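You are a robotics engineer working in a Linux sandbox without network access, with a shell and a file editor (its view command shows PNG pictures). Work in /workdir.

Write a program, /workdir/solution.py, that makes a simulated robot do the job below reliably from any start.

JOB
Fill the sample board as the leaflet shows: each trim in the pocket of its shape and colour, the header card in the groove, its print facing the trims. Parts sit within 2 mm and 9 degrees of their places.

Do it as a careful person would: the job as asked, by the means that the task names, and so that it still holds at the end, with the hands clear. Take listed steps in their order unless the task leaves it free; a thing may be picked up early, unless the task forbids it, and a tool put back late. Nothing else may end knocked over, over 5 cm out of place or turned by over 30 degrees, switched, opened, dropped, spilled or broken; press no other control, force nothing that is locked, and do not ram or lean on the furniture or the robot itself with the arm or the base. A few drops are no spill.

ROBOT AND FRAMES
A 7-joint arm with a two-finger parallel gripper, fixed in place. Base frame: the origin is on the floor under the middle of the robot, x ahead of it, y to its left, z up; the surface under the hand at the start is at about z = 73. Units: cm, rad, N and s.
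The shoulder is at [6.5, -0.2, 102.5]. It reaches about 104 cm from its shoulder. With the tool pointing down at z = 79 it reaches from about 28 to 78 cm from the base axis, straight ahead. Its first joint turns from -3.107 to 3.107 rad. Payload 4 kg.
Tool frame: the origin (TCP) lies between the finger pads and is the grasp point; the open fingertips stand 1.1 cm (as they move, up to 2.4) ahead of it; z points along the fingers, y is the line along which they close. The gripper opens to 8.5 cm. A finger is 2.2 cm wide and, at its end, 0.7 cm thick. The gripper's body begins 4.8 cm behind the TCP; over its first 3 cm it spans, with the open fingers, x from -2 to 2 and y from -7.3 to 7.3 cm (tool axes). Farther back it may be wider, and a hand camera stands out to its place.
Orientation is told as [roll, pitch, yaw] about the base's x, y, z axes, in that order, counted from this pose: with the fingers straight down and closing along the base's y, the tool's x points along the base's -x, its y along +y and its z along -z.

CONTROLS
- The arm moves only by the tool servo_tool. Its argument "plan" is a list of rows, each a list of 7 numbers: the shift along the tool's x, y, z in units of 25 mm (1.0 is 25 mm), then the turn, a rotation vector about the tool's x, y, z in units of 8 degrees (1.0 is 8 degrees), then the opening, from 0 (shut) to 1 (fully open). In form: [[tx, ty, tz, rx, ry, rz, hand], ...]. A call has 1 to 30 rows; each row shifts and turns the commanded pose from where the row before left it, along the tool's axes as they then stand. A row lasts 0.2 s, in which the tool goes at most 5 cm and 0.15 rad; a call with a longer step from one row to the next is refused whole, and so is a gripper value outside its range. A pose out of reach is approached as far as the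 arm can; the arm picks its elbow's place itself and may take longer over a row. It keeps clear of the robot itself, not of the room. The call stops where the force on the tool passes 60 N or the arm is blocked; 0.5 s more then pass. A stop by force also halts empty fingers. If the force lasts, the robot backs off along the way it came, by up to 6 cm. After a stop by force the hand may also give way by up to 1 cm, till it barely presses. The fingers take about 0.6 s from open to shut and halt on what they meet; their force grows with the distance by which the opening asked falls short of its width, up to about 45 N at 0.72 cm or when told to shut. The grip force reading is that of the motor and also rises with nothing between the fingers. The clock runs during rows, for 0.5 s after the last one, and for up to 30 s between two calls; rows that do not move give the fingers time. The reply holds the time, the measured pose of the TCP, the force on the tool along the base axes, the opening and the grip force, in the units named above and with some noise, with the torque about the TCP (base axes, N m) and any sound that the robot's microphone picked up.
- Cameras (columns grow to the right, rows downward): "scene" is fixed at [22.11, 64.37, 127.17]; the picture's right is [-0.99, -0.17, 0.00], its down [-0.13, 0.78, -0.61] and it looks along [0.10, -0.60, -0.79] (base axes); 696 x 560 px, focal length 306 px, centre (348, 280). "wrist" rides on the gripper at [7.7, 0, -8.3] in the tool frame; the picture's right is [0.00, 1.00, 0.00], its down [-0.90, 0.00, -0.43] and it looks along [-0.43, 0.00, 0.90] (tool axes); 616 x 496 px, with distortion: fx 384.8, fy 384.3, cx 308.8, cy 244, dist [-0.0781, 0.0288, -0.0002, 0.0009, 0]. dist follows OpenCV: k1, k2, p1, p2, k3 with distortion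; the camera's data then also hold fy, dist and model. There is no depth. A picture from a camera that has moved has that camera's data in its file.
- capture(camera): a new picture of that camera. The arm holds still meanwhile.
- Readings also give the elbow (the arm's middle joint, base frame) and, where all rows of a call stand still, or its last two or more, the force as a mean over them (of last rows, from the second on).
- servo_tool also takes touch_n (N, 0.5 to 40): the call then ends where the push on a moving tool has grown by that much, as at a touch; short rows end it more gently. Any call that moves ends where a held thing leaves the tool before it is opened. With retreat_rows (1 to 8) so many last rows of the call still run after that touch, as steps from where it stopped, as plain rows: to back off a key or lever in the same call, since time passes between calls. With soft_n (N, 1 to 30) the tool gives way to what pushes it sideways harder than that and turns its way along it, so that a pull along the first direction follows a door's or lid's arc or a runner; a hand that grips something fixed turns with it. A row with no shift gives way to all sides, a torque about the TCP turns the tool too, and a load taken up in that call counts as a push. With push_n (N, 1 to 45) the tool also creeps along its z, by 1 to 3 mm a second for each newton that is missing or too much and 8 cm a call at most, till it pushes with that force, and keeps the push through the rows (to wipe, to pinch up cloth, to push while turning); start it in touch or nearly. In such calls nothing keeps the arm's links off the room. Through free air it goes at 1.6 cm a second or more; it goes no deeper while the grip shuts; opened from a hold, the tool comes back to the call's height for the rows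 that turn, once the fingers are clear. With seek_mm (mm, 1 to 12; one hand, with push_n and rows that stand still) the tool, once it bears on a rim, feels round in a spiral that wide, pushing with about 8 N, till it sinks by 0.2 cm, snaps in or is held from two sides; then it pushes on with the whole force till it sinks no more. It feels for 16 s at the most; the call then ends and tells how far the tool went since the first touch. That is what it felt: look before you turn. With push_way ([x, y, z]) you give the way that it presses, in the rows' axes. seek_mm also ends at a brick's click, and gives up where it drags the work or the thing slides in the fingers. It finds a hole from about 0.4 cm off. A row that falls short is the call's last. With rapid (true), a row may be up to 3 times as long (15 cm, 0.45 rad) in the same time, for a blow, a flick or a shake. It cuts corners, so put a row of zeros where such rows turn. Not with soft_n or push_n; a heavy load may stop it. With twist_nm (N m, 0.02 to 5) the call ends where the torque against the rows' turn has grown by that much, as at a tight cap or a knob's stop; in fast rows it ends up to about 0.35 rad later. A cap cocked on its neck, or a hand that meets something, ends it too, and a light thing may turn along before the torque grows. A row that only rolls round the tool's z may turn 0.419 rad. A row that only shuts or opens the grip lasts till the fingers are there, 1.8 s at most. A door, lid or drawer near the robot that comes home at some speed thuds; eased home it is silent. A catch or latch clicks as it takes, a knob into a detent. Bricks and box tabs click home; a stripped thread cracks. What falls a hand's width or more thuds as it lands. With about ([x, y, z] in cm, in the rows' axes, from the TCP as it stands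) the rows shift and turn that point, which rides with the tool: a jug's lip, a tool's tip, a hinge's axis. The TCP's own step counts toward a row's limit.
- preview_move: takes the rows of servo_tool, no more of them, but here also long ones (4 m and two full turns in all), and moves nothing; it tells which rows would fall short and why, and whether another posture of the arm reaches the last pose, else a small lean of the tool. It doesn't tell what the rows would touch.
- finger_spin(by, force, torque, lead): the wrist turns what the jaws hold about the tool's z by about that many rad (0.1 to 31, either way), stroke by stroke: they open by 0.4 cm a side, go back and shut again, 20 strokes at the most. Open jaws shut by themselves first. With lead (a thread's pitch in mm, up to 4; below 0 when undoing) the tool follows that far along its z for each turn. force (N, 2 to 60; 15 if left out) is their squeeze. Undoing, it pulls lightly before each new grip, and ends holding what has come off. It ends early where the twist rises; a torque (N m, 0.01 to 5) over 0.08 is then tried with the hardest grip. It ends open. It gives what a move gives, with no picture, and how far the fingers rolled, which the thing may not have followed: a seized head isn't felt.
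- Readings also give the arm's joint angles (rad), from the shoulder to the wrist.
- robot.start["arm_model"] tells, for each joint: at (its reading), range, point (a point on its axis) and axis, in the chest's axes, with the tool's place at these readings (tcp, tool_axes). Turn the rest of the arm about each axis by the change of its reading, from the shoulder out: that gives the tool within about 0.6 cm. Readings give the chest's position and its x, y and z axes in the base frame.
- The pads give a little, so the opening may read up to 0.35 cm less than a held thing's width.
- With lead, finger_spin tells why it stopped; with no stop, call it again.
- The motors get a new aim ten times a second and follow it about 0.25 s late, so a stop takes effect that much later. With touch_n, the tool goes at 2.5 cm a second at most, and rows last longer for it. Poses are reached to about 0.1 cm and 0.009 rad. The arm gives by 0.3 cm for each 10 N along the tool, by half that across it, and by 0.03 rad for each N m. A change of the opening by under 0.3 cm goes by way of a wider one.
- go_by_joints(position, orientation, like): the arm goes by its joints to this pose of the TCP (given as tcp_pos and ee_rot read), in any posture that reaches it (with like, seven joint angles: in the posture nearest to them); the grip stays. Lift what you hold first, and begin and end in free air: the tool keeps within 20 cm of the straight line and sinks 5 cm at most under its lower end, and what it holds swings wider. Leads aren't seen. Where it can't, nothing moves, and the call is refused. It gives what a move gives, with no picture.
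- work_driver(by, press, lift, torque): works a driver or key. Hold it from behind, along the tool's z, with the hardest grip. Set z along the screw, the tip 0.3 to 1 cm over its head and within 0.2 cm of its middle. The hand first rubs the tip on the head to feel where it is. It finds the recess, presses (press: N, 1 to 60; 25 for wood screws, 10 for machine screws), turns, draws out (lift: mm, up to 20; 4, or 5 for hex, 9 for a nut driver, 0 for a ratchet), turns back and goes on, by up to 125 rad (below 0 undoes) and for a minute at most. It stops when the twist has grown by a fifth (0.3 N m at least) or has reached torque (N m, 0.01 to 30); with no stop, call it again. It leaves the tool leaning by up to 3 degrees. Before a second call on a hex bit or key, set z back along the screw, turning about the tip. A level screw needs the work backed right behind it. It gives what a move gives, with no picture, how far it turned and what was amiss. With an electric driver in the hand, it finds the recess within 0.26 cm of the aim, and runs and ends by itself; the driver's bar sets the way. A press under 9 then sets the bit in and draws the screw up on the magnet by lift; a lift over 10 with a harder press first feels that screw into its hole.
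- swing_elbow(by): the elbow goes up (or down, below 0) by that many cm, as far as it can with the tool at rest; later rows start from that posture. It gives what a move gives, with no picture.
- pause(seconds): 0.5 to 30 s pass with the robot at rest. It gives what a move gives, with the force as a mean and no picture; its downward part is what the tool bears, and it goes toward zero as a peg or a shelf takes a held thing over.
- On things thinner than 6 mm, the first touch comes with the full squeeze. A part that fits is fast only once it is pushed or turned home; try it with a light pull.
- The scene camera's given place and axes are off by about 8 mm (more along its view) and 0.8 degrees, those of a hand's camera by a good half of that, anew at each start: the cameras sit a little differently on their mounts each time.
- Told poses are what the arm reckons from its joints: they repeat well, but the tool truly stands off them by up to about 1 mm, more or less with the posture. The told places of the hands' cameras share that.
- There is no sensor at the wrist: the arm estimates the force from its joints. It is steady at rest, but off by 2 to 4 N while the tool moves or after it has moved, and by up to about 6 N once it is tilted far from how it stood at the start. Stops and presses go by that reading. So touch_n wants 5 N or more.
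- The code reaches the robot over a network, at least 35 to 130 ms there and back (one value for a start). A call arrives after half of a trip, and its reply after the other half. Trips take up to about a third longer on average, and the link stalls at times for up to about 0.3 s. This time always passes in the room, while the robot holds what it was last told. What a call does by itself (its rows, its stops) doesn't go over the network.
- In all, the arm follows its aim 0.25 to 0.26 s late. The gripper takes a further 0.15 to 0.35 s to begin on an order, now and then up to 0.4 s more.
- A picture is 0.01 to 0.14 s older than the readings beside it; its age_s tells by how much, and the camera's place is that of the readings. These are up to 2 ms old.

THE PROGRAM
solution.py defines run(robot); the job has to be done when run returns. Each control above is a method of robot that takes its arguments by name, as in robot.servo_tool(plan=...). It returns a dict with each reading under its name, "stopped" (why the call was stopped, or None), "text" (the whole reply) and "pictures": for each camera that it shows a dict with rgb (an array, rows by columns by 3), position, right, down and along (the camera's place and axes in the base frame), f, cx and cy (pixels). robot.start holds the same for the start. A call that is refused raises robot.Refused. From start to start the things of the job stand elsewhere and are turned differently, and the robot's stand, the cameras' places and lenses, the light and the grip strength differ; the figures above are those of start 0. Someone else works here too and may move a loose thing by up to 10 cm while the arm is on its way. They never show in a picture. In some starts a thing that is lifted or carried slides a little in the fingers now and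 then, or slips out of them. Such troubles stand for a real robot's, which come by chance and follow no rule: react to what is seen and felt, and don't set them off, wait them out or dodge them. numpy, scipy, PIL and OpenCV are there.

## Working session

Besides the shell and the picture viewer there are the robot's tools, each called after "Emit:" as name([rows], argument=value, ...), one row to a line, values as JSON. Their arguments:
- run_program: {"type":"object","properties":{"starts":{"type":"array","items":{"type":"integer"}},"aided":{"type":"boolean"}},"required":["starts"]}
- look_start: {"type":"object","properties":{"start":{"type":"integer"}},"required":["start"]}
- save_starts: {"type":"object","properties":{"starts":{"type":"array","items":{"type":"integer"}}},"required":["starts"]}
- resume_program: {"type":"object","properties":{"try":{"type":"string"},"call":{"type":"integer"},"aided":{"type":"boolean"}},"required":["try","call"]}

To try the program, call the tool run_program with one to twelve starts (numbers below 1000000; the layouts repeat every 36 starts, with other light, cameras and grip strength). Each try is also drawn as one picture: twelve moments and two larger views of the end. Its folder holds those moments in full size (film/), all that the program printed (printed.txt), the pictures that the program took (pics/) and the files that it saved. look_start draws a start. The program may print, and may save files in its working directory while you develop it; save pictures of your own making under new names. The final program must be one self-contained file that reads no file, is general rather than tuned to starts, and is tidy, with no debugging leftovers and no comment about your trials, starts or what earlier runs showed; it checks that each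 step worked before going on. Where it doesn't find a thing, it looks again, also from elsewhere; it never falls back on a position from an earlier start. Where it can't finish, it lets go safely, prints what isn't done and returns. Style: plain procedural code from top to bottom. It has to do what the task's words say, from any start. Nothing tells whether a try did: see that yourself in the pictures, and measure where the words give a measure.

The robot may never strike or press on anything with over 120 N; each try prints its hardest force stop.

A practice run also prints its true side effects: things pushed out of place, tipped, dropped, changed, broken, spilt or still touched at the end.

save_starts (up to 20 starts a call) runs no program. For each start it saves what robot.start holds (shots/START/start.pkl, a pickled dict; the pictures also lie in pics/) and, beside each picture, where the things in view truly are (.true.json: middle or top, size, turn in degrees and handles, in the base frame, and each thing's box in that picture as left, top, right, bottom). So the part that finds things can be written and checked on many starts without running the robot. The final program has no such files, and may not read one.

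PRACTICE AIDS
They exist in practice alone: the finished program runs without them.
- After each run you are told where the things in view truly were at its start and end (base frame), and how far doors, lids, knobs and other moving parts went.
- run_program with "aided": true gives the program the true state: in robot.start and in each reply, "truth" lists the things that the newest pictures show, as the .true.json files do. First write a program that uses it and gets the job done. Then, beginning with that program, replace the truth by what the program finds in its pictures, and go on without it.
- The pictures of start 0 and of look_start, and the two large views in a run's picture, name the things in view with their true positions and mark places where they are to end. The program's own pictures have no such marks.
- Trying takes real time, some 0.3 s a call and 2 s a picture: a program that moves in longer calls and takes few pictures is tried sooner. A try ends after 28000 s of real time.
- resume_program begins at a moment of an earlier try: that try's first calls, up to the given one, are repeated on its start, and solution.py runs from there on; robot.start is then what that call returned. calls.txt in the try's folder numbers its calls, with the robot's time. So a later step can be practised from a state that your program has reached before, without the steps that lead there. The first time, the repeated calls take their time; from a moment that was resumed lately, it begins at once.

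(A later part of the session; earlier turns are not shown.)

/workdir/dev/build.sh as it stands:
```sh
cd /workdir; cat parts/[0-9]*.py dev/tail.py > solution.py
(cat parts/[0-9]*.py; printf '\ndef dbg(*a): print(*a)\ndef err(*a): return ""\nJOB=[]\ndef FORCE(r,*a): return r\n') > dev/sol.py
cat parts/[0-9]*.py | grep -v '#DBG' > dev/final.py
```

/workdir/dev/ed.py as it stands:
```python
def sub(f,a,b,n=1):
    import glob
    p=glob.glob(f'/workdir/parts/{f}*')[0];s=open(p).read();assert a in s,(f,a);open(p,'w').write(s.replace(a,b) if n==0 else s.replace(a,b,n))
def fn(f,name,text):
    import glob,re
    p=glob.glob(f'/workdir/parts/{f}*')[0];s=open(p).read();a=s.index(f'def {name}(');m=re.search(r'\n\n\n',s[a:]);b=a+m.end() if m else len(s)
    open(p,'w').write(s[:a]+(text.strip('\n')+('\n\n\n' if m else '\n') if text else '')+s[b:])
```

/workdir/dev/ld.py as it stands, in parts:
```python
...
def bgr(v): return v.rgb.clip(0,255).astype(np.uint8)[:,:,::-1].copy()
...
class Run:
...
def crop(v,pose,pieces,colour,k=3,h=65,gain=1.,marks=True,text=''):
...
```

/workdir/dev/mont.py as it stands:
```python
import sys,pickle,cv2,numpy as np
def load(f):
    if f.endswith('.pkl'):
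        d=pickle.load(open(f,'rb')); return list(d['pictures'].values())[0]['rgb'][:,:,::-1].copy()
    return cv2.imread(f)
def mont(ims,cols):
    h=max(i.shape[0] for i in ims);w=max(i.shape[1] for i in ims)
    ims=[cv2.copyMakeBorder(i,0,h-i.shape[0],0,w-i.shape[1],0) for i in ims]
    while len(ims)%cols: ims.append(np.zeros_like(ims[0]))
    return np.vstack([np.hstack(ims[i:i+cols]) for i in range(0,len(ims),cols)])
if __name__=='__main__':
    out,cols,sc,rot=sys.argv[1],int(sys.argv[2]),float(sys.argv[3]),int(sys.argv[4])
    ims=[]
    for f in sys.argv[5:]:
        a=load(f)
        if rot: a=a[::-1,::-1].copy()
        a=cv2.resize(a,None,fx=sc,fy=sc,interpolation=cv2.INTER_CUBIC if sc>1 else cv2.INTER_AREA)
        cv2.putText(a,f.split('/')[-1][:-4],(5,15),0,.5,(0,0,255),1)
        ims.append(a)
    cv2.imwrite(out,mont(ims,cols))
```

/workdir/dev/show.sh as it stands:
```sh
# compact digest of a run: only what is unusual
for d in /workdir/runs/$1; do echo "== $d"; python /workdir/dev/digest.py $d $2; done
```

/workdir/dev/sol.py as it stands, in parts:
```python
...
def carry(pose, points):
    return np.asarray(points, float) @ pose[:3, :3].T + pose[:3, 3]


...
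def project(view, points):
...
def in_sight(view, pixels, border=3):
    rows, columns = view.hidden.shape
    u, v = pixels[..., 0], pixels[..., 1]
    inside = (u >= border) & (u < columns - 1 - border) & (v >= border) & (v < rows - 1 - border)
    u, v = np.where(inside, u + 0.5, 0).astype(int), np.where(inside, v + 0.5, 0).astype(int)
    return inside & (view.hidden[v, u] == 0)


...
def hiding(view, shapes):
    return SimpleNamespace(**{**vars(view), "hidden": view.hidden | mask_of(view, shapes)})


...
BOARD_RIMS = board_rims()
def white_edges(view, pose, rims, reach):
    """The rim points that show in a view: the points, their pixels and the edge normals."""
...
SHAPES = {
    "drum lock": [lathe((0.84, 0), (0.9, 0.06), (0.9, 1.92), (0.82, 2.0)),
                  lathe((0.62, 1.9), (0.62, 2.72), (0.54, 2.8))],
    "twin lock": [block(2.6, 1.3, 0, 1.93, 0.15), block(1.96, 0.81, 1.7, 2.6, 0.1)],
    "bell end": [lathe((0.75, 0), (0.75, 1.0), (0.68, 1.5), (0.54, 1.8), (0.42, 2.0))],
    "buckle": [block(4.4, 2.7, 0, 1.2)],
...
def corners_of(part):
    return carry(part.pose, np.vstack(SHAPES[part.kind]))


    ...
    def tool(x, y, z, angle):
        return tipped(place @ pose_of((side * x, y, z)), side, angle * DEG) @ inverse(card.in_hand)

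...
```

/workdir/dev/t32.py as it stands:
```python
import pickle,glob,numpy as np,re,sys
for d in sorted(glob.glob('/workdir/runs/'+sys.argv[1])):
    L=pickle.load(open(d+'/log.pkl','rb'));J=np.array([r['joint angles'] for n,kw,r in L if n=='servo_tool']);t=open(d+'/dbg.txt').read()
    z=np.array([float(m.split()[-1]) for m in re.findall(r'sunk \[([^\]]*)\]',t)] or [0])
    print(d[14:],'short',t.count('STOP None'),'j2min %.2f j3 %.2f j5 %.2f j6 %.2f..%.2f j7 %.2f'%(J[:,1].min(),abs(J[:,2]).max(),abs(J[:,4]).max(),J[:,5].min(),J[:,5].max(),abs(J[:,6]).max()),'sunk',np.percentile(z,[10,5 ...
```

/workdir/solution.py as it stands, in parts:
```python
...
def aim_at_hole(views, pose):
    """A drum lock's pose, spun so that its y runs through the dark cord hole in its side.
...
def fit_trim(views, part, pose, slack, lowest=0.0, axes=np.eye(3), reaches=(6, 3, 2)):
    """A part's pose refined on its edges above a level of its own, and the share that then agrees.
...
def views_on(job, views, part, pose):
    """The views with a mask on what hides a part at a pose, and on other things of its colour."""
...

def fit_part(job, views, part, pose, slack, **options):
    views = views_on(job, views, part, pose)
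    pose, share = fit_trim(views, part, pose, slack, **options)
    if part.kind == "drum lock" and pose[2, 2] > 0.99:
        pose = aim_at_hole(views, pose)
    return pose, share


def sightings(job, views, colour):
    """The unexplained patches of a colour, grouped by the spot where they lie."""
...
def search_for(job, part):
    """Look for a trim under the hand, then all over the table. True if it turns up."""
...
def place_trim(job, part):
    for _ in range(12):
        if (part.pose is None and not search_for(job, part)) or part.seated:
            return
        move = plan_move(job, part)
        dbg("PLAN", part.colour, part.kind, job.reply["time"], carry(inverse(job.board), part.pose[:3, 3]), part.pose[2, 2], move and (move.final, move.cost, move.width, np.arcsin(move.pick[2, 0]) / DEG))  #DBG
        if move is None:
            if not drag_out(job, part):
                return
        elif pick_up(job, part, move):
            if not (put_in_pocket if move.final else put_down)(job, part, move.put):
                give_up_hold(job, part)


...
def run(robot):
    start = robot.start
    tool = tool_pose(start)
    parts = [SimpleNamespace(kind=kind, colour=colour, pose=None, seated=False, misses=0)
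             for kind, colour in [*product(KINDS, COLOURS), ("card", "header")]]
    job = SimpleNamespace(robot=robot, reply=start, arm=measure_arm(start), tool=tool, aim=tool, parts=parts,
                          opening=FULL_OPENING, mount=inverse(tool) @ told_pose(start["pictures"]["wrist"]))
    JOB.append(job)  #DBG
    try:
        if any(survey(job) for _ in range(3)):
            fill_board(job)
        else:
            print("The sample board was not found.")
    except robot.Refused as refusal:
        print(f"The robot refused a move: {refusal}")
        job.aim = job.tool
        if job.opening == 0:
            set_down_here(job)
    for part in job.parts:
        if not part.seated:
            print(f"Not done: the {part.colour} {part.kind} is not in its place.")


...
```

```bash
cd /workdir; sed -n '/c95 p30 PLAN/,/PLAN red twin/p' runs/022_start51/dbg.txt | grep -v -E 'elbow|STOP|board|sunk' | cut -c1-150;  sed -n '/holder card/,/groove card/p' runs/022_start39/dbg.txt | grep -v elbow | cut -c1-150
```

```text
c95 p30 PLAN green drum lock 181.400 [28.984 11.608 -1.799] 1.000 (True 2.536 1.800 -10.000)
c99 p31 see 0.944 [-0.073  0.029] 52.000 err [-0.02 -0.05 -0.08] tilt 0
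c99 p31 PLAN green drum lock 189.200 [28.954 11.535 -1.799] 1.000 (True 2.760 1.800 0.000)
c101 p32 see 0.962 [-0.019 -0.002] 44.000 err [-0.04 -0.05 -0.08] tilt 0
c101 p32 PLAN green drum lock 193.200 [28.956 11.516 -1.799] 1.000 (True 2.762 1.800 0.000)
c103 p33 see 0.943 [0.007 0.005] 1.000 err [-0.03 -0.05 -0.08] tilt 0
c106 p34 see 0.768 [-0.04   0.002] 0.000 err [-0.07 -0.05 -0.08] tilt 0
c107 p34 closed 1.800 [-0.2, 0.5, 2.3]
c109 p35 held 0.828 0.022 0.859 err [-0.09 -0.01 -0.05] tilt 0
c115 p36 seat? green drum lock 0.902 [-0.033  0.031] 1.000
c115 p36 PLAN blue drum lock 213.700 [26.665 25.2   -1.816] 1.000 (True 1.343 1.800 0.000)
c117 p37 see 0.957 [-0.061 -0.006] 51.000 err [-0.06  0.05 -0.08] tilt 0
c117 p37 PLAN blue drum lock 219.800 [26.672 25.139 -1.816] 1.000 (True 1.511 1.800 0.000)
c121 p38 see 0.947 [ 0.033 -0.034] 46.000 err [-0.03  0.02 -0.08] tilt 0
c121 p38 PLAN blue drum lock 225.900 [26.706 25.172 -1.816] 1.000 (True 2.145 1.800 -5.000)
c123 p39 see 0.957 [ 0.012 -0.007] 2.000 err [-0.02  0.01 -0.08] tilt 0
c126 p40 see 0.806 [0.002 0.001] 2.000 err [-0.01  0.01 -0.08] tilt 0
c127 p40 closed 1.800 [0.0, -0.6, 0.7]
c130 p41 held 0.912 0.003 0.810 err [-0.04 -0.02 -0.14] tilt 0
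c136 p42 seat? blue drum lock 0.968 [-0.077  0.014] 0.000
c136 p42 PLAN red twin lock 250.800 [-30.668 -15.787  -1.82 ] 1.000 (True 1.152 2.600 0.000)
c298 p87 holder card 0.813 [ 0.005  0.013 -0.003] 
c298 p87 grip 0.188 [ 0.492 -0.025  0.   ]
c303 p88 top edge ([-0.091 -0.058  0.011] 0.017)
c303 p88   end [ 7.    -0.056  5.499] 
c305 p88 closed 0.290 [-0.8, 0.8, 2.6]
c308 p88 STOP stopped in row 21: the force on the tool changed by as much  0.953 0.008 [-0.7, -0.1, 1.9] 0.290 [0.131, 0.71, 0.314, 1.665, -0.29, 0.81
c309 p88 STOP stopped in row 6: the force on the tool changed by as much a 0.953 0.010 [-1.3, 0.3, 2.4] 0.290 [0.131, 0.709, 0.312, 1.669, -0.291, 0.8
c310 p89 board None
c310 p89 on rail -0.045 [-1.3, 0.3, 2.4] -0.500
c310 p89 top edge ([-0.045  0.004 -0.002] 0.418)
c310 p89   end [ 7.    -0.047  5.5  ] 
c313 p89   laid [-0.023 -0.019  0.576] [-1.087 -2.306  8.4  ] -1
c315 p90   slotted [-0.083 -0.02   0.336] [-2.382 -3.313 10.8  ]
c317 p90 STOP stopped in row 18: the force on the tool changed by as much  1.142 0.009 [-0.4, 0.7, 2.0] 0.290 [0.131, 0.709, 0.316, 1.665, -0.291, 0.8
c318 p90 STOP stopped in row 6: the force on the tool changed by as much a 1.141 0.011 [-0.8, 1.5, 3.9] 0.290 [0.131, 0.705, 0.316, 1.67, -0.291, 0.80
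c319 p91 board ([-0.039  0.118 -0.023] 0.058)
c319 p91 on rail 0.143 [-0.8, 1.5, 3.9] -0.500
c319 p91 top edge None
c322 p91   laid [-0.19  -0.045  0.241] [ 1.502 -0.393  1.8  ] -1
c324 p92   slotted [-0.065 -0.048  0.01 ] [-1.698 -0.408  6.4  ]
c331 p93 groove card [0.825 0.429 0.436] [-0.079 -0.053 -0.004] [1.092 0.076 0.   ]
```

```bash
cd /workdir/dev; cat > t38.py <<'E'
from ld import *
ims=[]
for d,p in (('022_start39',89),('022_start51',105)):
    job,v=Run(d)(p);card=job.parts[-1];card.pose=job.tool@card.in_hand
    v=hiding(v,[np.maximum(corners_of(part),(-np.inf,-np.inf,job.board[2,3]+.2)) for part in job.parts if part.pose is not None])
    im=cv2.resize(bgr(v),None,fx=1.3,fy=1.3);px=project(v,carry(job.board,BOARD_RIMS[:,:3]));s=in_sight(v,px)
    for q in px[s]: cv2.circle(im,tuple((q*1.3).round().astype(int)),1,(255,255,0),-1)
    e=white_edges(v,job.board,BOARD_RIMS,8)
    for q in e[1]: cv2.circle(im,tuple((q*1.3).round().astype(int)),1,(255,0,255),-1)
    print(s.sum(),len(e[1]));ims.append(im)
cv2.imwrite('/workdir/v/a.png',np.hstack(ims))
E
python t38.py; cd ../runs; grep -c 'slotted' 01[3-9]*/dbg.txt 02*/dbg.txt | awk -F: '{print $2}' | sort | uniq -c
```

```text
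133 55
126 75
      9 0
     21 1
      1 2
```

View /workdir/v/a.png

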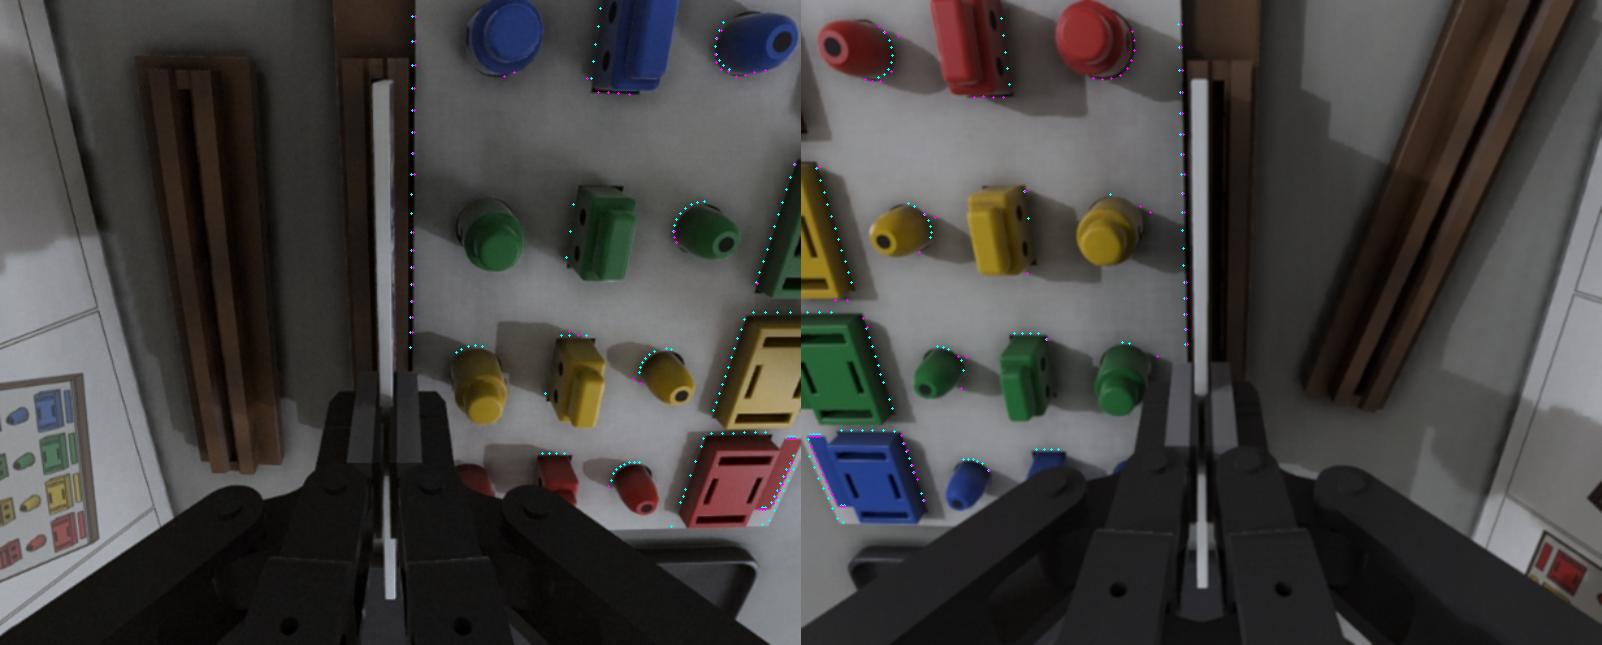

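```bash
cd /workdir/dev; cat > e.py <<'E'
from ed import *
fn('40','fit_part','''
def fit_part(job, views, part, pose, slack, **options):
    """fit_trim on what isn't hidden. A drum lock's cord hole is followed during its first tries."""
    views = views_on(job, views, part, pose)
    pose, share = fit_trim(views, part, pose, slack, **options)
    if part.kind == "drum lock" and pose[2, 2] > 0.99 and part.tries < 8:
        pose = aim_at_hole(views, pose)
    return pose, share
''')
sub('80','''    for _ in range(12):
        if (part.pose is None and not search_for(job, part)) or part.seated:
            return
''','''    for _ in range(14):
        if (part.pose is None and not search_for(job, part)) or part.seated:
            return
        part.tries += 1
''')
sub('90','seated=False, misses=0)','seated=False, tries=0, misses=0)')
E
python e.py; sed -i "s/        job.P={/        for q in job.parts: q.tries=getattr(q,'tries',0)\n        job.P={/" ld.py; sh build.sh; grep -n '^BUDGET' ../solution.py
```

```text
1818:BUDGET = 800
```

Emit:
run_program(starts=[270,304,227,81,158,85], aided=true)

```text
start 270: the program ran to its end; ended at 667 s after 381 calls; force stops 0; side effects: none; picture: runs/029_start270/film.png
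truly, at the start (base frame, cm): red buckle middle [54.2, -38.5, 74.0], turned 86.0 degrees; yellow buckle middle [55.0, 5.5, 74.0], turned -44.0 degrees; green buckle middle [29.5, 3.7, 73.6], turned -169.0 degrees; blue buckle middle [66.2, -41.2, 73.6], turned 148.0 degrees; red bell end middle [55.9, -44.2, 74.0], turned -119.0 degrees; blue bell end middle [42.1, -30.6, 74.4], turned -141.0 degrees; red twin lock middle [42.6, 19.6, 74.3], turned 179.0 degrees; yellow twin lock middle [43.4, 10.7, 74.7], turned -111.0 degrees; green twin lock middle [66.6, 16.2, 74.3], turned 83.0 degrees; blue twin lock middle [29.7, -37.9, 74.3], turned 71.0 degrees; red drum lock middle [32.8, -13.5, 74.4], turned 123.0 degrees; yellow drum lock middle [29.8, 14.0, 74.4], turned 105.0 degrees; green drum lock middle [49.5, -35.5, 74.8], turned 40.0 degrees; blue drum lock middle [48.6, -39.8, 74.8], turned -158.0 degrees; header card middle [62.5, -17.2, 76.5], turned -101.0 degrees; black trim tray middle [49.0, -34.8, 73.5], turned -90.0 degrees
truly, at the end (base frame, cm): red buckle middle [41.2, -5.9, 75.0], turned 90.0 degrees; yellow buckle middle [41.2, -11.2, 75.0], turned -90.0 degrees; green buckle middle [41.2, -16.7, 75.0], turned 90.0 degrees; blue buckle middle [41.2, -22.1, 75.0], turned 90.0 degrees; red bell end middle [45.3, -5.9, 75.4], turned -59.0 degrees; yellow bell end middle [45.2, -11.3, 75.4], turned 167.0 degrees; green bell end middle [45.2, -16.7, 75.4], turned 163.0 degrees; blue bell end middle [45.3, -22.1, 75.4], turned 130.0 degrees; red twin lock middle [48.7, -5.9, 75.7], turned -90.0 degrees; yellow twin lock middle [48.7, -11.3, 75.7], turned -90.0 degrees; green twin lock middle [48.7, -16.7, 75.7], turned 89.0 degrees; blue twin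 lock middle [48.7, -22.1, 75.7], turned 90.0 degrees; red drum lock middle [52.2, -6.0, 75.8], turned 89.0 degrees; yellow drum lock middle [52.2, -11.3, 75.8], turned 90.0 degrees; green drum lock middle [52.2, -16.7, 75.8], turned 90.0 degrees; blue drum lock middle [52.2, -22.1, 75.8], turned -91.0 degrees
truly, parts that move: brown mailer right inner wall turns from 90 (shut) to 0 (open) degrees: 0 at the start, 0 to 0 on the way, 0 at the end; brown mailer right wall top turns from 90 (shut) to 0 (open) degrees: 0 at the start, 0 to 0 on the way, 0 at the end; brown mailer right lid wing turns from 90 (shut) to 0 (open) degrees: 0 at the start, 0 to 0 on the way, 0 at the end
real 443 cpu 28

start 304: the program ran to its end; ended at 561 s after 308 calls; force stops 0; side effects: none; picture: runs/029_start304/film.png
truly, at the start (base frame, cm): red buckle middle [38.9, 11.7, 73.6], turned 85.0 degrees; yellow buckle middle [29.4, 20.4, 73.6], turned 86.0 degrees; green buckle middle [20.5, 48.8, 74.0], turned 31.0 degrees; blue buckle middle [62.3, 22.1, 74.0], turned 20.0 degrees; red bell end middle [26.5, 29.1, 74.0], turned 52.0 degrees; yellow bell end middle [21.3, 41.5, 74.4], turned 164.0 degrees; green bell end middle [27.3, 46.8, 74.4], turned -4.0 degrees; blue bell end middle [35.6, 19.7, 74.0], turned -39.0 degrees; red twin lock middle [23.3, 53.3, 74.7], turned 156.0 degrees; yellow twin lock middle [18.0, 29.5, 74.3], turned -131.0 degrees; green twin lock middle [40.8, 57.6, 74.3], turned 38.0 degrees; blue twin lock middle [22.1, 27.2, 74.3], turned -144.0 degrees; red drum lock middle [48.7, 1.7, 74.4], turned -113.0 degrees; yellow drum lock middle [15.3, 37.8, 74.4], turned 17.0 degrees; green drum lock middle [65.7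, 34.0, 74.4], turned -106.0 degrees; blue drum lock middle [58.0, 10.2, 74.4], turned -134.0 degrees
truly, at the end (base frame, cm): red buckle middle [29.7, 35.6, 75.0], turned 135.0 degrees; yellow buckle middle [33.6, 31.8, 75.0], turned 135.0 degrees; green buckle middle [37.4, 28.0, 75.0], turned -45.0 degrees; blue buckle middle [41.2, 24.2, 75.0], turned -46.0 degrees; red bell end middle [32.6, 38.4, 75.4], turned 52.0 degrees; yellow bell end middle [36.5, 34.6, 75.4], turned 164.0 degrees; green bell end middle [40.2, 30.7, 75.4], turned -64.0 degrees; blue bell end middle [44.1, 26.9, 75.4], turned -39.0 degrees; red twin lock middle [35.1, 40.9, 75.7], turned 134.0 degrees; yellow twin lock middle [38.9, 37.0, 75.7], turned 135.0 degrees; green twin lock middle [42.7, 33.2, 75.7], turned -45.0 degrees; blue twin lock middle [46.6, 29.4, 75.7], turned 135.0 degrees; red drum lock middle [37.6, 43.3, 75.8], turned -45.0 degrees; yellow drum lock middle [41.4, 39.6, 75.8], turned -46.0 degrees; green drum lock middle [45.2, 35.7, 75.8], turned 136.0 degrees; blue drum lock middle [49.1, 31.9, 75.8], turned -45.0 degrees
real 379 cpu 24

start 227: the program ran to its end; ended at 515 s after 303 calls; force stops 0; side effects: none; picture: runs/029_start227/film.png
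truly, at the start (base frame, cm): red buckle middle [30.9, -16.4, 73.6], turned -10.0 degrees; yellow buckle middle [65.6, 16.6, 73.6], turned 73.0 degrees; green buckle middle [48.5, 11.3, 74.0], turned -31.0 degrees; blue buckle middle [64.0, -21.5, 73.6], turned -2.0 degrees; red bell end middle [70.5, -32.7, 74.0], turned -75.0 degrees; yellow bell end middle [49.0, 20.0, 74.0], turned -12.0 degrees; green bell end middle [66.1, -7.8, 74.0], turned -126.0 degrees; blue bell end middle [64.3, -28.5, 74.0], turned 105.0 degrees; red twin lock middle [33.6, 3.9, 74.3], turned 40.0 degrees; yellow twin lock middle [31.2, 19.4, 74.3], turned 176.0 degrees; green twin lock middle [63.9, 2.0, 74.3], turned 92.0 degrees; blue twin lock middle [50.0, -39.7, 74.3], turned -178.0 degrees; red drum lock middle [35.6, -38.8, 74.4], turned -162.0 degrees; yellow drum lock middle [33.7, -3.8, 74.4], turned 82.0 degrees; green drum lock middle [57.8, -31.6, 74.8], turned 100.0 degrees; blue drum lock middle [38.6, -27.7, 74.8], turned -129.0 degrees
truly, at the end (base frame, cm): red buckle middle [41.2, -0.9, 75.0], turned 90.0 degrees; yellow buckle middle [41.2, -6.3, 75.0], turned 90.0 degrees; green buckle middle [41.2, -11.7, 75.0], turned -91.0 degrees; blue buckle middle [41.3, -17.2, 75.0], turned 90.0 degrees; red bell end middle [45.2, -0.8, 75.4], turned 149.0 degrees; yellow bell end middle [45.2, -6.4, 75.4], turned 49.0 degrees; green bell end middle [45.2, -11.7, 75.4], turned -126.0 degrees; blue bell end middle [45.3, -17.1, 75.4], turned 135.0 degrees; red twin lock middle [48.8, -0.9, 75.7], turned 89.0 degrees; yellow twin lock middle [48.8, -6.3, 75.7], turned 90.0 degrees; green twin lock middle [48.7, -11.8, 75.7], turned 90.0 degrees; blue twin lock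 middle [48.7, -17.1, 75.7], turned -91.0 degrees; red drum lock middle [52.2, -1.0, 75.8], turned -92.0 degrees; yellow drum lock middle [52.3, -6.3, 75.8], turned 89.0 degrees; green drum lock middle [52.2, -11.7, 75.8], turned 90.0 degrees; blue drum lock middle [52.2, -17.1, 75.8], turned -89.0 degrees
real 358 cpu 22

start 81: the program ran to its end; ended at 678 s after 366 calls; force stops 0; side effects: none; picture: runs/029_start81/film.png
truly, at the start (base frame, cm): red buckle middle [67.9, 29.0, 73.6], turned 132.0 degrees; yellow buckle middle [35.1, 63.9, 73.6], turned -41.0 degrees; green buckle middle [27.6, 21.8, 73.6], turned 141.0 degrees; blue buckle middle [79.9, 23.0, 73.6], turned -117.0 degrees; red bell end middle [33.3, 14.7, 74.0], turned 158.0 degrees; yellow bell end middle [26.3, 33.7, 74.4], turned 125.0 degrees; green bell end middle [49.8, 49.8, 74.0], turned 174.0 degrees; blue bell end middle [65.7, 3.3, 74.0], turned -11.0 degrees; red twin lock middle [17.3, 38.4, 74.3], turned -125.0 degrees; yellow twin lock middle [40.0, 15.8, 74.3], turned -123.0 degrees; green twin lock middle [31.5, 33.2, 74.7], turned -16.0 degrees; blue twin lock middle [72.4, 25.5, 74.3], turned 109.0 degrees; red drum lock middle [67.5, 22.4, 74.8], turned 63.0 degrees; yellow drum lock middle [41.8, 44.3, 74.8], turned 31.0 degrees; green drum lock middle [54.4, -0.9, 73.9], turned -45.0 degrees; blue drum lock middle [62.0, 38.5, 74.4], turned -21.0 degrees
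truly, at the end (base frame, cm): red buckle middle [36.9, 28.5, 75.0], turned -45.0 degrees; yellow buckle middle [40.7, 24.6, 75.0], turned -45.0 degrees; green buckle middle [44.5, 20.9, 75.0], turned 135.0 degrees; blue buckle middle [48.3, 17.1, 75.0], turned 135.0 degrees; red bell end middle [39.7, 31.3, 75.4], turned 158.0 degrees; yellow bell end middle [43.5, 27.6, 75.4], turned 52.0 degrees; green bell end middle [47.3, 23.7, 75.4], turned 99.0 degrees; blue bell end middle [51.2, 19.9, 75.4], turned 49.0 degrees; red twin lock middle [42.1, 33.8, 75.7], turned 135.0 degrees; yellow twin lock middle [46.0, 30.0, 75.7], turned 134.0 degrees; green twin lock middle [49.8, 26.2, 75.7], turned -45.0 degrees; blue twin lock middle [53.6, 22.4, 75.7], turned 135.0 degrees; red drum lock middle [44.6, 36.3, 75.8], turned 133.0 degrees; yellow drum lock middle [48.4, 32.5, 75.8], turned -46.0 degrees; green drum lock middle [52.3, 28.6, 75.8], turned -45.0 degrees; blue drum lock middle [56.1, 24.8, 75.8], turned 135.0 degrees
real 452 cpu 27

start 158: the program ran to its end; ended at 644 s after 363 calls; force stops 0; side effects: none; picture: runs/029_start158/film.png
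truly, at the start (base frame, cm): red buckle middle [31.4, -44.1, 73.6], turned -60.0 degrees; yellow buckle middle [46.4, -1.2, 74.0], turned 73.0 degrees; green buckle middle [32.1, -10.6, 73.6], turned -95.0 degrees; blue buckle middle [74.5, -42.3, 73.6], turned -139.0 degrees; red bell end middle [53.8, -49.4, 74.0], turned 64.0 degrees; yellow bell end middle [33.1, -5.1, 74.0], turned 124.0 degrees; green bell end middle [65.0, 12.9, 74.0], turned -163.0 degrees; blue bell end middle [45.1, -38.9, 74.4], turned -150.0 degrees; red twin lock middle [30.7, 7.6, 74.3], turned -16.0 degrees; yellow twin lock middle [64.0, 4.9, 73.6], turned -84.0 degrees; green twin lock middle [62.8, -7.1, 74.3], turned -147.0 degrees; blue twin lock middle [57.3, -41.6, 74.7], turned 78.0 degrees; red drum lock middle [66.9, -42.5, 74.4], turned -94.0 degrees; yellow drum lock middle [31.9, -16.7, 74.4], turned -169.0 degrees; green drum lock middle [46.9, -44.6, 74.8], turned -11.0 degrees; blue drum lock middle [57.9, -48.5, 74.4], turned 117.0 degrees
truly, at the end (base frame, cm): red buckle middle [41.2, -10.9, 75.0], turned -90.0 degrees; yellow buckle middle [41.2, -16.3, 75.0], turned 89.0 degrees; green buckle middle [41.2, -21.7, 75.0], turned -91.0 degrees; blue buckle middle [41.2, -27.1, 75.0], turned -91.0 degrees; red bell end middle [45.2, -10.9, 75.4], turned 108.0 degrees; yellow bell end middle [45.3, -16.4, 75.4], turned 124.0 degrees; green bell end middle [45.2, -21.7, 75.4], turned -164.0 degrees; blue bell end middle [45.2, -27.2, 75.4], turned -151.0 degrees; red twin lock middle [48.7, -10.9, 75.7], turned -90.0 degrees; yellow twin lock middle [48.7, -16.3, 75.7], turned 90.0 degrees; green twin lock middle [48.7, -21.7, 75.7], turned -91.0 degrees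; blue twin lock middle [48.7, -27.1, 75.7], turned 90.0 degrees; red drum lock middle [52.2, -10.9, 75.8], turned -89.0 degrees; yellow drum lock middle [52.2, -16.3, 75.8], turned -90.0 degrees; green drum lock middle [52.2, -21.8, 75.8], turned 89.0 degrees; blue drum lock middle [52.2, -27.1, 75.8], turned 89.0 degrees
real 436 cpu 28

start 85: the program ran to its end; ended at 616 s after 349 calls; force stops 0; side effects: none; picture: runs/029_start85/film.png
truly, at the start (base frame, cm): red buckle middle [80.2, 34.1, 73.6], turned 153.0 degrees; yellow buckle middle [41.8, 77.9, 73.6], turned 50.0 degrees; green buckle middle [30.0, 35.8, 73.6], turned -9.0 degrees; blue buckle middle [69.1, 34.4, 74.0], turned 73.0 degrees; red bell end middle [38.4, 21.6, 74.0], turned -161.0 degrees; yellow bell end middle [13.8, 48.2, 74.0], turned -53.0 degrees; green bell end middle [24.4, 59.2, 74.0], turned -28.0 degrees; blue bell end middle [58.1, 55.8, 74.0], turned -133.0 degrees; red twin lock middle [26.8, 52.7, 74.7], turned -167.0 degrees; yellow twin lock middle [35.9, 53.3, 74.7], turned -83.0 degrees; green twin lock middle [36.8, 68.9, 74.3], turned -179.0 degrees; blue twin lock middle [61.7, 14.3, 74.3], turned 75.0 degrees; red drum lock middle [71.7, 29.5, 74.8], turned -19.0 degrees; yellow drum lock middle [48.3, 19.2, 74.4], turned 144.0 degrees; green drum lock middle [58.5, 19.7, 74.8], turned -32.0 degrees; blue drum lock middle [66.3, 21.1, 74.4], turned 135.0 degrees
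truly, at the end (base frame, cm): red buckle middle [36.8, 42.7, 75.0], turned 135.0 degrees; yellow buckle middle [40.7, 38.9, 75.0], turned 135.0 degrees; green buckle middle [44.5, 35.1, 75.0], turned -45.0 degrees; blue buckle middle [48.3, 31.1, 75.0], turned 135.0 degrees; red bell end middle [39.6, 45.5, 75.4], turned -161.0 degrees; yellow bell end middle [43.5, 41.7, 75.4], turned -53.0 degrees; green bell end middle [47.3, 37.8, 75.4], turned -88.0 degrees; blue bell end middle [51.2, 34.0, 75.4], turned -133.0 degrees; red twin lock middle [42.2, 47.9, 75.7], turned 135.0 degrees; yellow twin lock middle [45.9, 44.1, 75.7], turned -45.0 degrees; green twin lock middle [49.8, 40.3, 75.7], turned 135.0 degrees; blue twin lock middle [53.6, 36.5, 75.7], turned 135.0 degrees; red drum lock middle [44.6, 50.4, 75.8], turned -44.0 degrees; yellow drum lock middle [48.4, 46.6, 75.8], turned 135.0 degrees; green drum lock middle [52.3, 42.8, 75.8], turned -46.0 degrees; blue drum lock middle [56.1, 38.9, 75.8], turned 136.0 degrees
real 411 cpu 26
```

```bash
cd /workdir/dev; sh show.sh '029*'; python t32.py '029*'
```

```text
== /workdir/runs/029_start158
c65 p23 PLAN green drum lock 120.100 [25.712 -0.061 -1.401] 1.000 (True 1.765 1.800 0.000)
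    c69 p24 see 0.000 [0. 0.] 50.000 err [-6.62 -1.12 -0.03] tilt 0
c301 p88 PLAN blue buckle 512.500 [23.201 27.539 -1.8] 1.000 (False 9.540 2.700 45.000)
    c309 p91 held 0.366 -0.275 0.993 err [-0.05 -0.02 -0.1] tilt 1
c338 p99 holder card 0.945 [0.05 -0.039 -0.004] err [-0.06 -0.01 0.01] tilt 0
    c356 p103 groove card [0.87 0.493 0.434] [0.056 -0.046 -0.004] [0.943 0.175 -0.]
clean blocks 19 last c363 p105 seat? green drum lock 0.923 [ 
== /workdir/runs/029_start227
c41 p15 PLAN red drum lock 73.300 [29.767 -11.519 -1.8] 1.000 (True 1.157 1.800 0.000)
    (cut short)
c172 p52 PLAN yellow bell end 283.100 [-29.04 1.762 -1.821] 1.000 (True 2.579 1.500 -10.000)
    c176 p53 see 0.000 [0. 0.] 0.000 err [-8.47 -0.3 -0.] tilt 0
c190 p57 PLAN green bell end 313.100 [-1.263 18.893 -1.809] 1.000 (True 2.232 1.500 10.000)
    c195 p59 see 0.571 [-0.026 0.] 0.000 err [-0.03 -0.09 -0.] tilt 0
c278 p82 holder card 0.975 [0.065 0.056 -0.012] 
    c296 p86 groove card [0.92 0.374 0.444] [-0.056 -0.023 -0.009] [0.496 0.09 0.]
clean blocks 16 last c303 p88 board ([0.012 0.005 0.011] 0.00
== /workdir/runs/029_start270
c83 p27 PLAN blue drum lock 140.000 [25.817 1.43 -1.386] 1.000 (True 1.770 1.800 0.000)
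    (cut short)
c87 p28 PLAN blue drum lock 147.100 [25.803 1.402 -1.386] 1.000 (True 1.735 1.800 0.000)
    c98 p31 sunk [-0.017 -0.035 0.234] [-0.6, -1.0, 0.7]
    c101 p31 sunk again [-0.017 -0.025 0.254] [-1.2, -0.2, 0.0]
    c102 p32 low err [-0.03 -0.06 0.19] tilt 0
    c104 p33 held 0.853 0.180 0.845 err [-0.01 -0.04 0.13] tilt 0
c147 p44 PLAN yellow twin lock 252.200 [-24.734 -3.859 -1.386] 1.000 (True 1.635 2.600 0.000)
    c155 p47 held 0.860 0.092 0.841 err [-0.09 -0.04 -0.] tilt 0
c203 p60 PLAN yellow bell end 338.800 [-27.715 24.319 -1.797] 1.000 (True 1.401 1.500 0.000)
    c211 p63 held 0.525 0.682 0.840 err [-0.04 0.06 0.69] tilt 12
    c214 p63 sunk [0.036 -0.027 0.328] [0.0, -0.3, 0.8]
    c217 p63 sunk again [0.026 0.003 0.318] [-0.5, -0.2, 0.1]
    c218 p64 low err [-0.06 0.08 -0.01] tilt 12
    c223 p65 sunk [0.006 -0.019 0.298] [1.2, -0.4, 0.6]
    c227 p65 sunk again [0.016 -0.029 0.308] [-0.5, -0.7, 0.3]
    c228 p66 low err [-0.06 0.04 -0.01] tilt 10
c273 p78 PLAN blue bell end 464.000 [16.593 -5.078 -1.385] 1.000 (True 2.792 1.500 15.000)
    c283 p81 held 0.967 0.342 0.936 err [-0.15 -0.07 0.12] tilt 1
    c286 p81 sunk [0.021 -0.03 0.168] [-1.8, -0.1, 1.5]
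    c289 p81 sunk again [-0.059 0.04 -0.202] [-2.0, -0.3, 0.6]
c355 p99 holder card 0.969 [0.07 0.008 -0.005] err [-0.11 -0.02 0.02] tilt 0
    c376 p103 groove card [0.839 0.411 0.369] [0.018 -0.029 0.] [0.611 -0.01 -0.]
clean blocks 15 last c381 p105 board ([-0.012  0.086 -0.036] 
== /workdir/runs/029_start304
c40 p15 PLAN red drum lock 75.000 [29.25 -16.525 -1.8] 1.000 (True 1.172 1.800 0.000)
    (cut short)
c70 p24 PLAN green drum lock 133.000 [18.349 18.34 -1.803] 1.000 (True 1.149 1.800 0.000)
    c72 p25 see 0.000 [0. 0.] 51.000 err [-5.17 2.57 -0.03] tilt 0
c72 p25 PLAN green drum lock 136.900 [23.731 20.165 -1.803] 1.000 (True 1.735 1.800 -5.000)
    (cut short)
c105 p34 PLAN red twin lock 200.400 [-25.189 1.844 -1.394] 1.000 (True 2.669 2.600 15.000)
    c116 p37 sunk [0.012 0.046 0.319] [-1.7, -1.5, 0.5]
    c119 p37 sunk again [-0.038 -0.014 0.019] [-1.6, -1.5, 1.4]
c136 p42 PLAN green twin lock 255.600 [-15.909 17.42 -1.792] 1.000 (True 3.035 1.300 10.000)
    c144 p45 held 0.827 0.124 0.921 err [-0.04 0.04 -0.03] tilt 0
c282 p83 holder card 0.965 [0.05 0.059 -0.01] 
    c291 p85 on rail 0.137 [-0.8, -0.9, 1.0] -0.500
    c300 p87 groove card [0.949 0.409 0.464] [0. -0.012 -0.004] [0.257 0.209 0.]
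clean blocks 15 last c308 p89 board ([-0.042  0.044  0.017] 0
== /workdir/runs/029_start81
c3 p0 turned over [-0.073, 0.136, 0.066, 1.717, -0.01, 1.285, 0.012] None (0.070 0.005) 14.300
    c3 p0 turned over [-0.073, 0.136, 0.066, 1.717, -0.01, 1.285, 0.012] None (0.070 0.005) 14.300
c42 p15 PLAN red drum lock 83.200 [17.913 11.432 -1.4] 1.000 (True 1.739 1.800 0.000)
    c50 p18 held 0.281 -0.050 0.851 err [-0.06 -0.05 -0.13] tilt 0
c56 p19 PLAN yellow drum lock 110.000 [-15.773 8.682 -1.411] 1.000 (True 1.765 1.800 0.000)
    c64 p22 held 0.375 -0.067 0.847 err [-0.02 -0.02 -0.09] tilt 1
c192 p55 PLAN blue twin lock 362.900 [19.111 17.114 -1.818] 1.000 (True 2.654 2.600 15.000)
    c203 p58 sunk [0.02 -0.01 0.26] [0.1, -0.6, 2.1]
    c206 p58 sunk again [-0.05 -0. -0.06] [-0.2, -0.7, 1.7]
c265 p75 PLAN red buckle 485.100 [13.37 16.35 -1.797] 1.000 (True 3.253 4.400 5.000)
    c279 p78 sunk [0.002 0.018 0.247] [0.6, -0.3, 1.6]
    c282 p78 sunk again [0.012 0.018 -0.013] [0.9, 1.0, 1.8]
c331 p92 holder card 0.907 [0.026 0.075 -0.013] err [0.05 -0.03 -0.03] tilt 0
    c349 p96 groove card [0.79 0.628 0.635] [-0.002 -0.016 -0.007] [0.324 -0.042 0.]
clean blocks 14 last c366 p101 seat? green drum lock 0.909 [0
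== /workdir/runs/029_start85
c3 p0 turned over [-0.038, 0.141, 0.005, 1.71, -0.003, 1.293, 0.007] None (0.073 0.005) 13.900
    c3 p0 turned over [-0.038, 0.141, 0.005, 1.71, -0.003, 1.293, 0.007] None (0.073 0.005) 13.900
c55 p19 PLAN yellow drum lock 107.500 [16.558 -14.403 -1.764] 1.000 (True 1.052 1.800 0.000)
    c57 p20 see 0.000 [0. 0.] 59.000 err [4.05 -3.64 -0.02] tilt 0
c71 p24 PLAN green drum lock 132.500 [23.438 -6.782 -1.345] 1.000 (True 1.758 1.800 0.000)
    (cut short)
c243 p73 PLAN green buckle 407.900 [-8.094 -15.608 -1.782] 1.000 (True 2.532 2.700 0.000)
    c250 p75 STOP stopped in row 11: the held thing left the tool; the command 0.676 0.003 [-1.2, 0.2, -2.0] 0.000 [0.953, 0.796,
c262 p79 PLAN green buckle 445.800 [-4.316 -12.058 -1.782] 1.000 (False 6.140 4.400 0.000)
    c272 p82 held 0.272 -0.004 0.815 err [0.03 -0.03 0.01] tilt 0
c301 p89 PLAN blue buckle 514.100 [20.454 11.045 -1.397] 1.000 (True 2.851 2.700 5.000)
    c311 p92 held 0.959 0.294 0.868 err [0.01 0.04 0.3] tilt 0
c321 p94 holder card 0.768 [-0.025 0.098 -0.008] err [-0.04 0.06 0.02] tilt 0
    c339 p98 groove card [0.775 0.41 0.564] [-0.066 -0.01 -0.006] [0.219 0.037 -0.]
clean blocks 15 last c349 p100 board ([ 0.004 -0.028 -0.025] 
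029_start158 short 0 j2min 0.12 j3 1.31 j5 1.09 j6 0.21..1.42 j7 2.84 sunk [-0.02  0.    0.04] rubs 0
029_start227 short 0 j2min 0.12 j3 1.55 j5 1.25 j6 0.22..1.51 j7 2.69 sunk [-0.05 -0.02  0.01] rubs 0
029_start270 short 0 j2min 0.13 j3 1.06 j5 1.04 j6 0.22..1.26 j7 2.74 sunk [0.01 0.02 0.25] rubs 4
029_start304 short 0 j2min 0.11 j3 1.02 j5 0.85 j6 0.27..1.41 j7 2.62 sunk [-0.03  0.01  0.03] rubs 1
029_start81 short 0 j2min -0.20 j3 2.15 j5 1.33 j6 0.24..1.82 j7 2.71 sunk [-0.03 -0.01  0.14] rubs 2
029_start85 short 0 j2min -0.23 j3 2.03 j5 0.98 j6 0.31..1.43 j7 2.62 sunk [-0.02  0.01  0.05] rubs 0
```

```bash
cd /workdir/dev; cat > t39.py <<'E'
from ld import *
ims=[]
for d,p,n in (('029_start81',18,'red drum lock'),('029_start81',22,'yellow drum lock'),('029_start85',82,'green buckle')):
    job,v=Run(d)(p);part=job.P[n];pose=v.tool@part.in_hand
    ims.append(crop(v,pose,SHAPES[part.kind],part.colour,k=2,h=110,text=n))
cv2.imwrite('/workdir/v/a.png',np.hstack(ims))
E
python t39.py; grep -h -E ' see |held|seat\?' ../runs/029_start81/dbg.txt | head -12 | cut -c1-130; grep -E 'calib|face' ../runs/029_start81/dbg.txt; sed -n '/c349 p96/,$p' ../runs/029_start81/dbg.txt | grep -E 'green drum|board|inspect'
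```

```text
c44 p16 see 1.000 [-0.031  0.086] 3.000 err [-0.01  0.03 -0.06] tilt 0
c47 p17 see 0.960 [0.012 0.006] 1.000 err [ 0.    0.04 -0.06] tilt 0
c50 p18 held 0.281 -0.050 0.851 err [-0.06 -0.05 -0.13] tilt 0
c56 p19 seat? red drum lock 0.917 [0.024 0.017] 3.000
c58 p20 see 0.871 [-0.093 -0.031] 4.000 err [-0.08 -0.04 -0.06] tilt 0
c61 p21 see 0.948 [ 0.044 -0.011] 2.000 err [-0.04 -0.05 -0.06] tilt 0
c64 p22 held 0.375 -0.067 0.847 err [-0.02 -0.02 -0.09] tilt 1
c70 p23 seat? yellow drum lock 0.921 [-0.01   0.022] 0.000
c72 p24 see 0.974 [-0.026 -0.001] 0.242 err [-0.03  0.01 -0.06] tilt 90
c75 p25 see 0.874 [0.026 0.035] 0.358 err [ 0.    0.04 -0.06] tilt 90
c78 p26 held 0.970 -0.047 0.844 err [-0.03  0.   -0.12] tilt 90
c91 p29 seat? green drum lock 0.000 [0. 0.] 0.000
c19 p6 calib [ 7.672  0.091 -8.738] [46.791 27.023 74.8  ] 5 0.026
c25 p7 face -0.062 0.026 [ 0.024 -0.003 -0.014]
c351 p97 board ([ 0.034 -0.051 -0.011] 0.026)
c351 p97 seat? green drum lock 0.906 [ 0.036 -0.019] 24.000
c356 p98 board ([-0.032 -0.045 -0.003] -0.037)
c356 p98 seat? green drum lock 0.905 [ 0.013 -0.009] 9.000
c366 p101 board ([-0.003  0.064  0.051] 0.055)
c366 p101 seat? green drum lock 0.909 [0.06  0.039] 4.000
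c366 p101 seat? green drum lock 0.833 [ 0.062 -0.014] 19.000
c366 p101 seat? green drum lock 0.909 [0.096 0.029] 0.000
```

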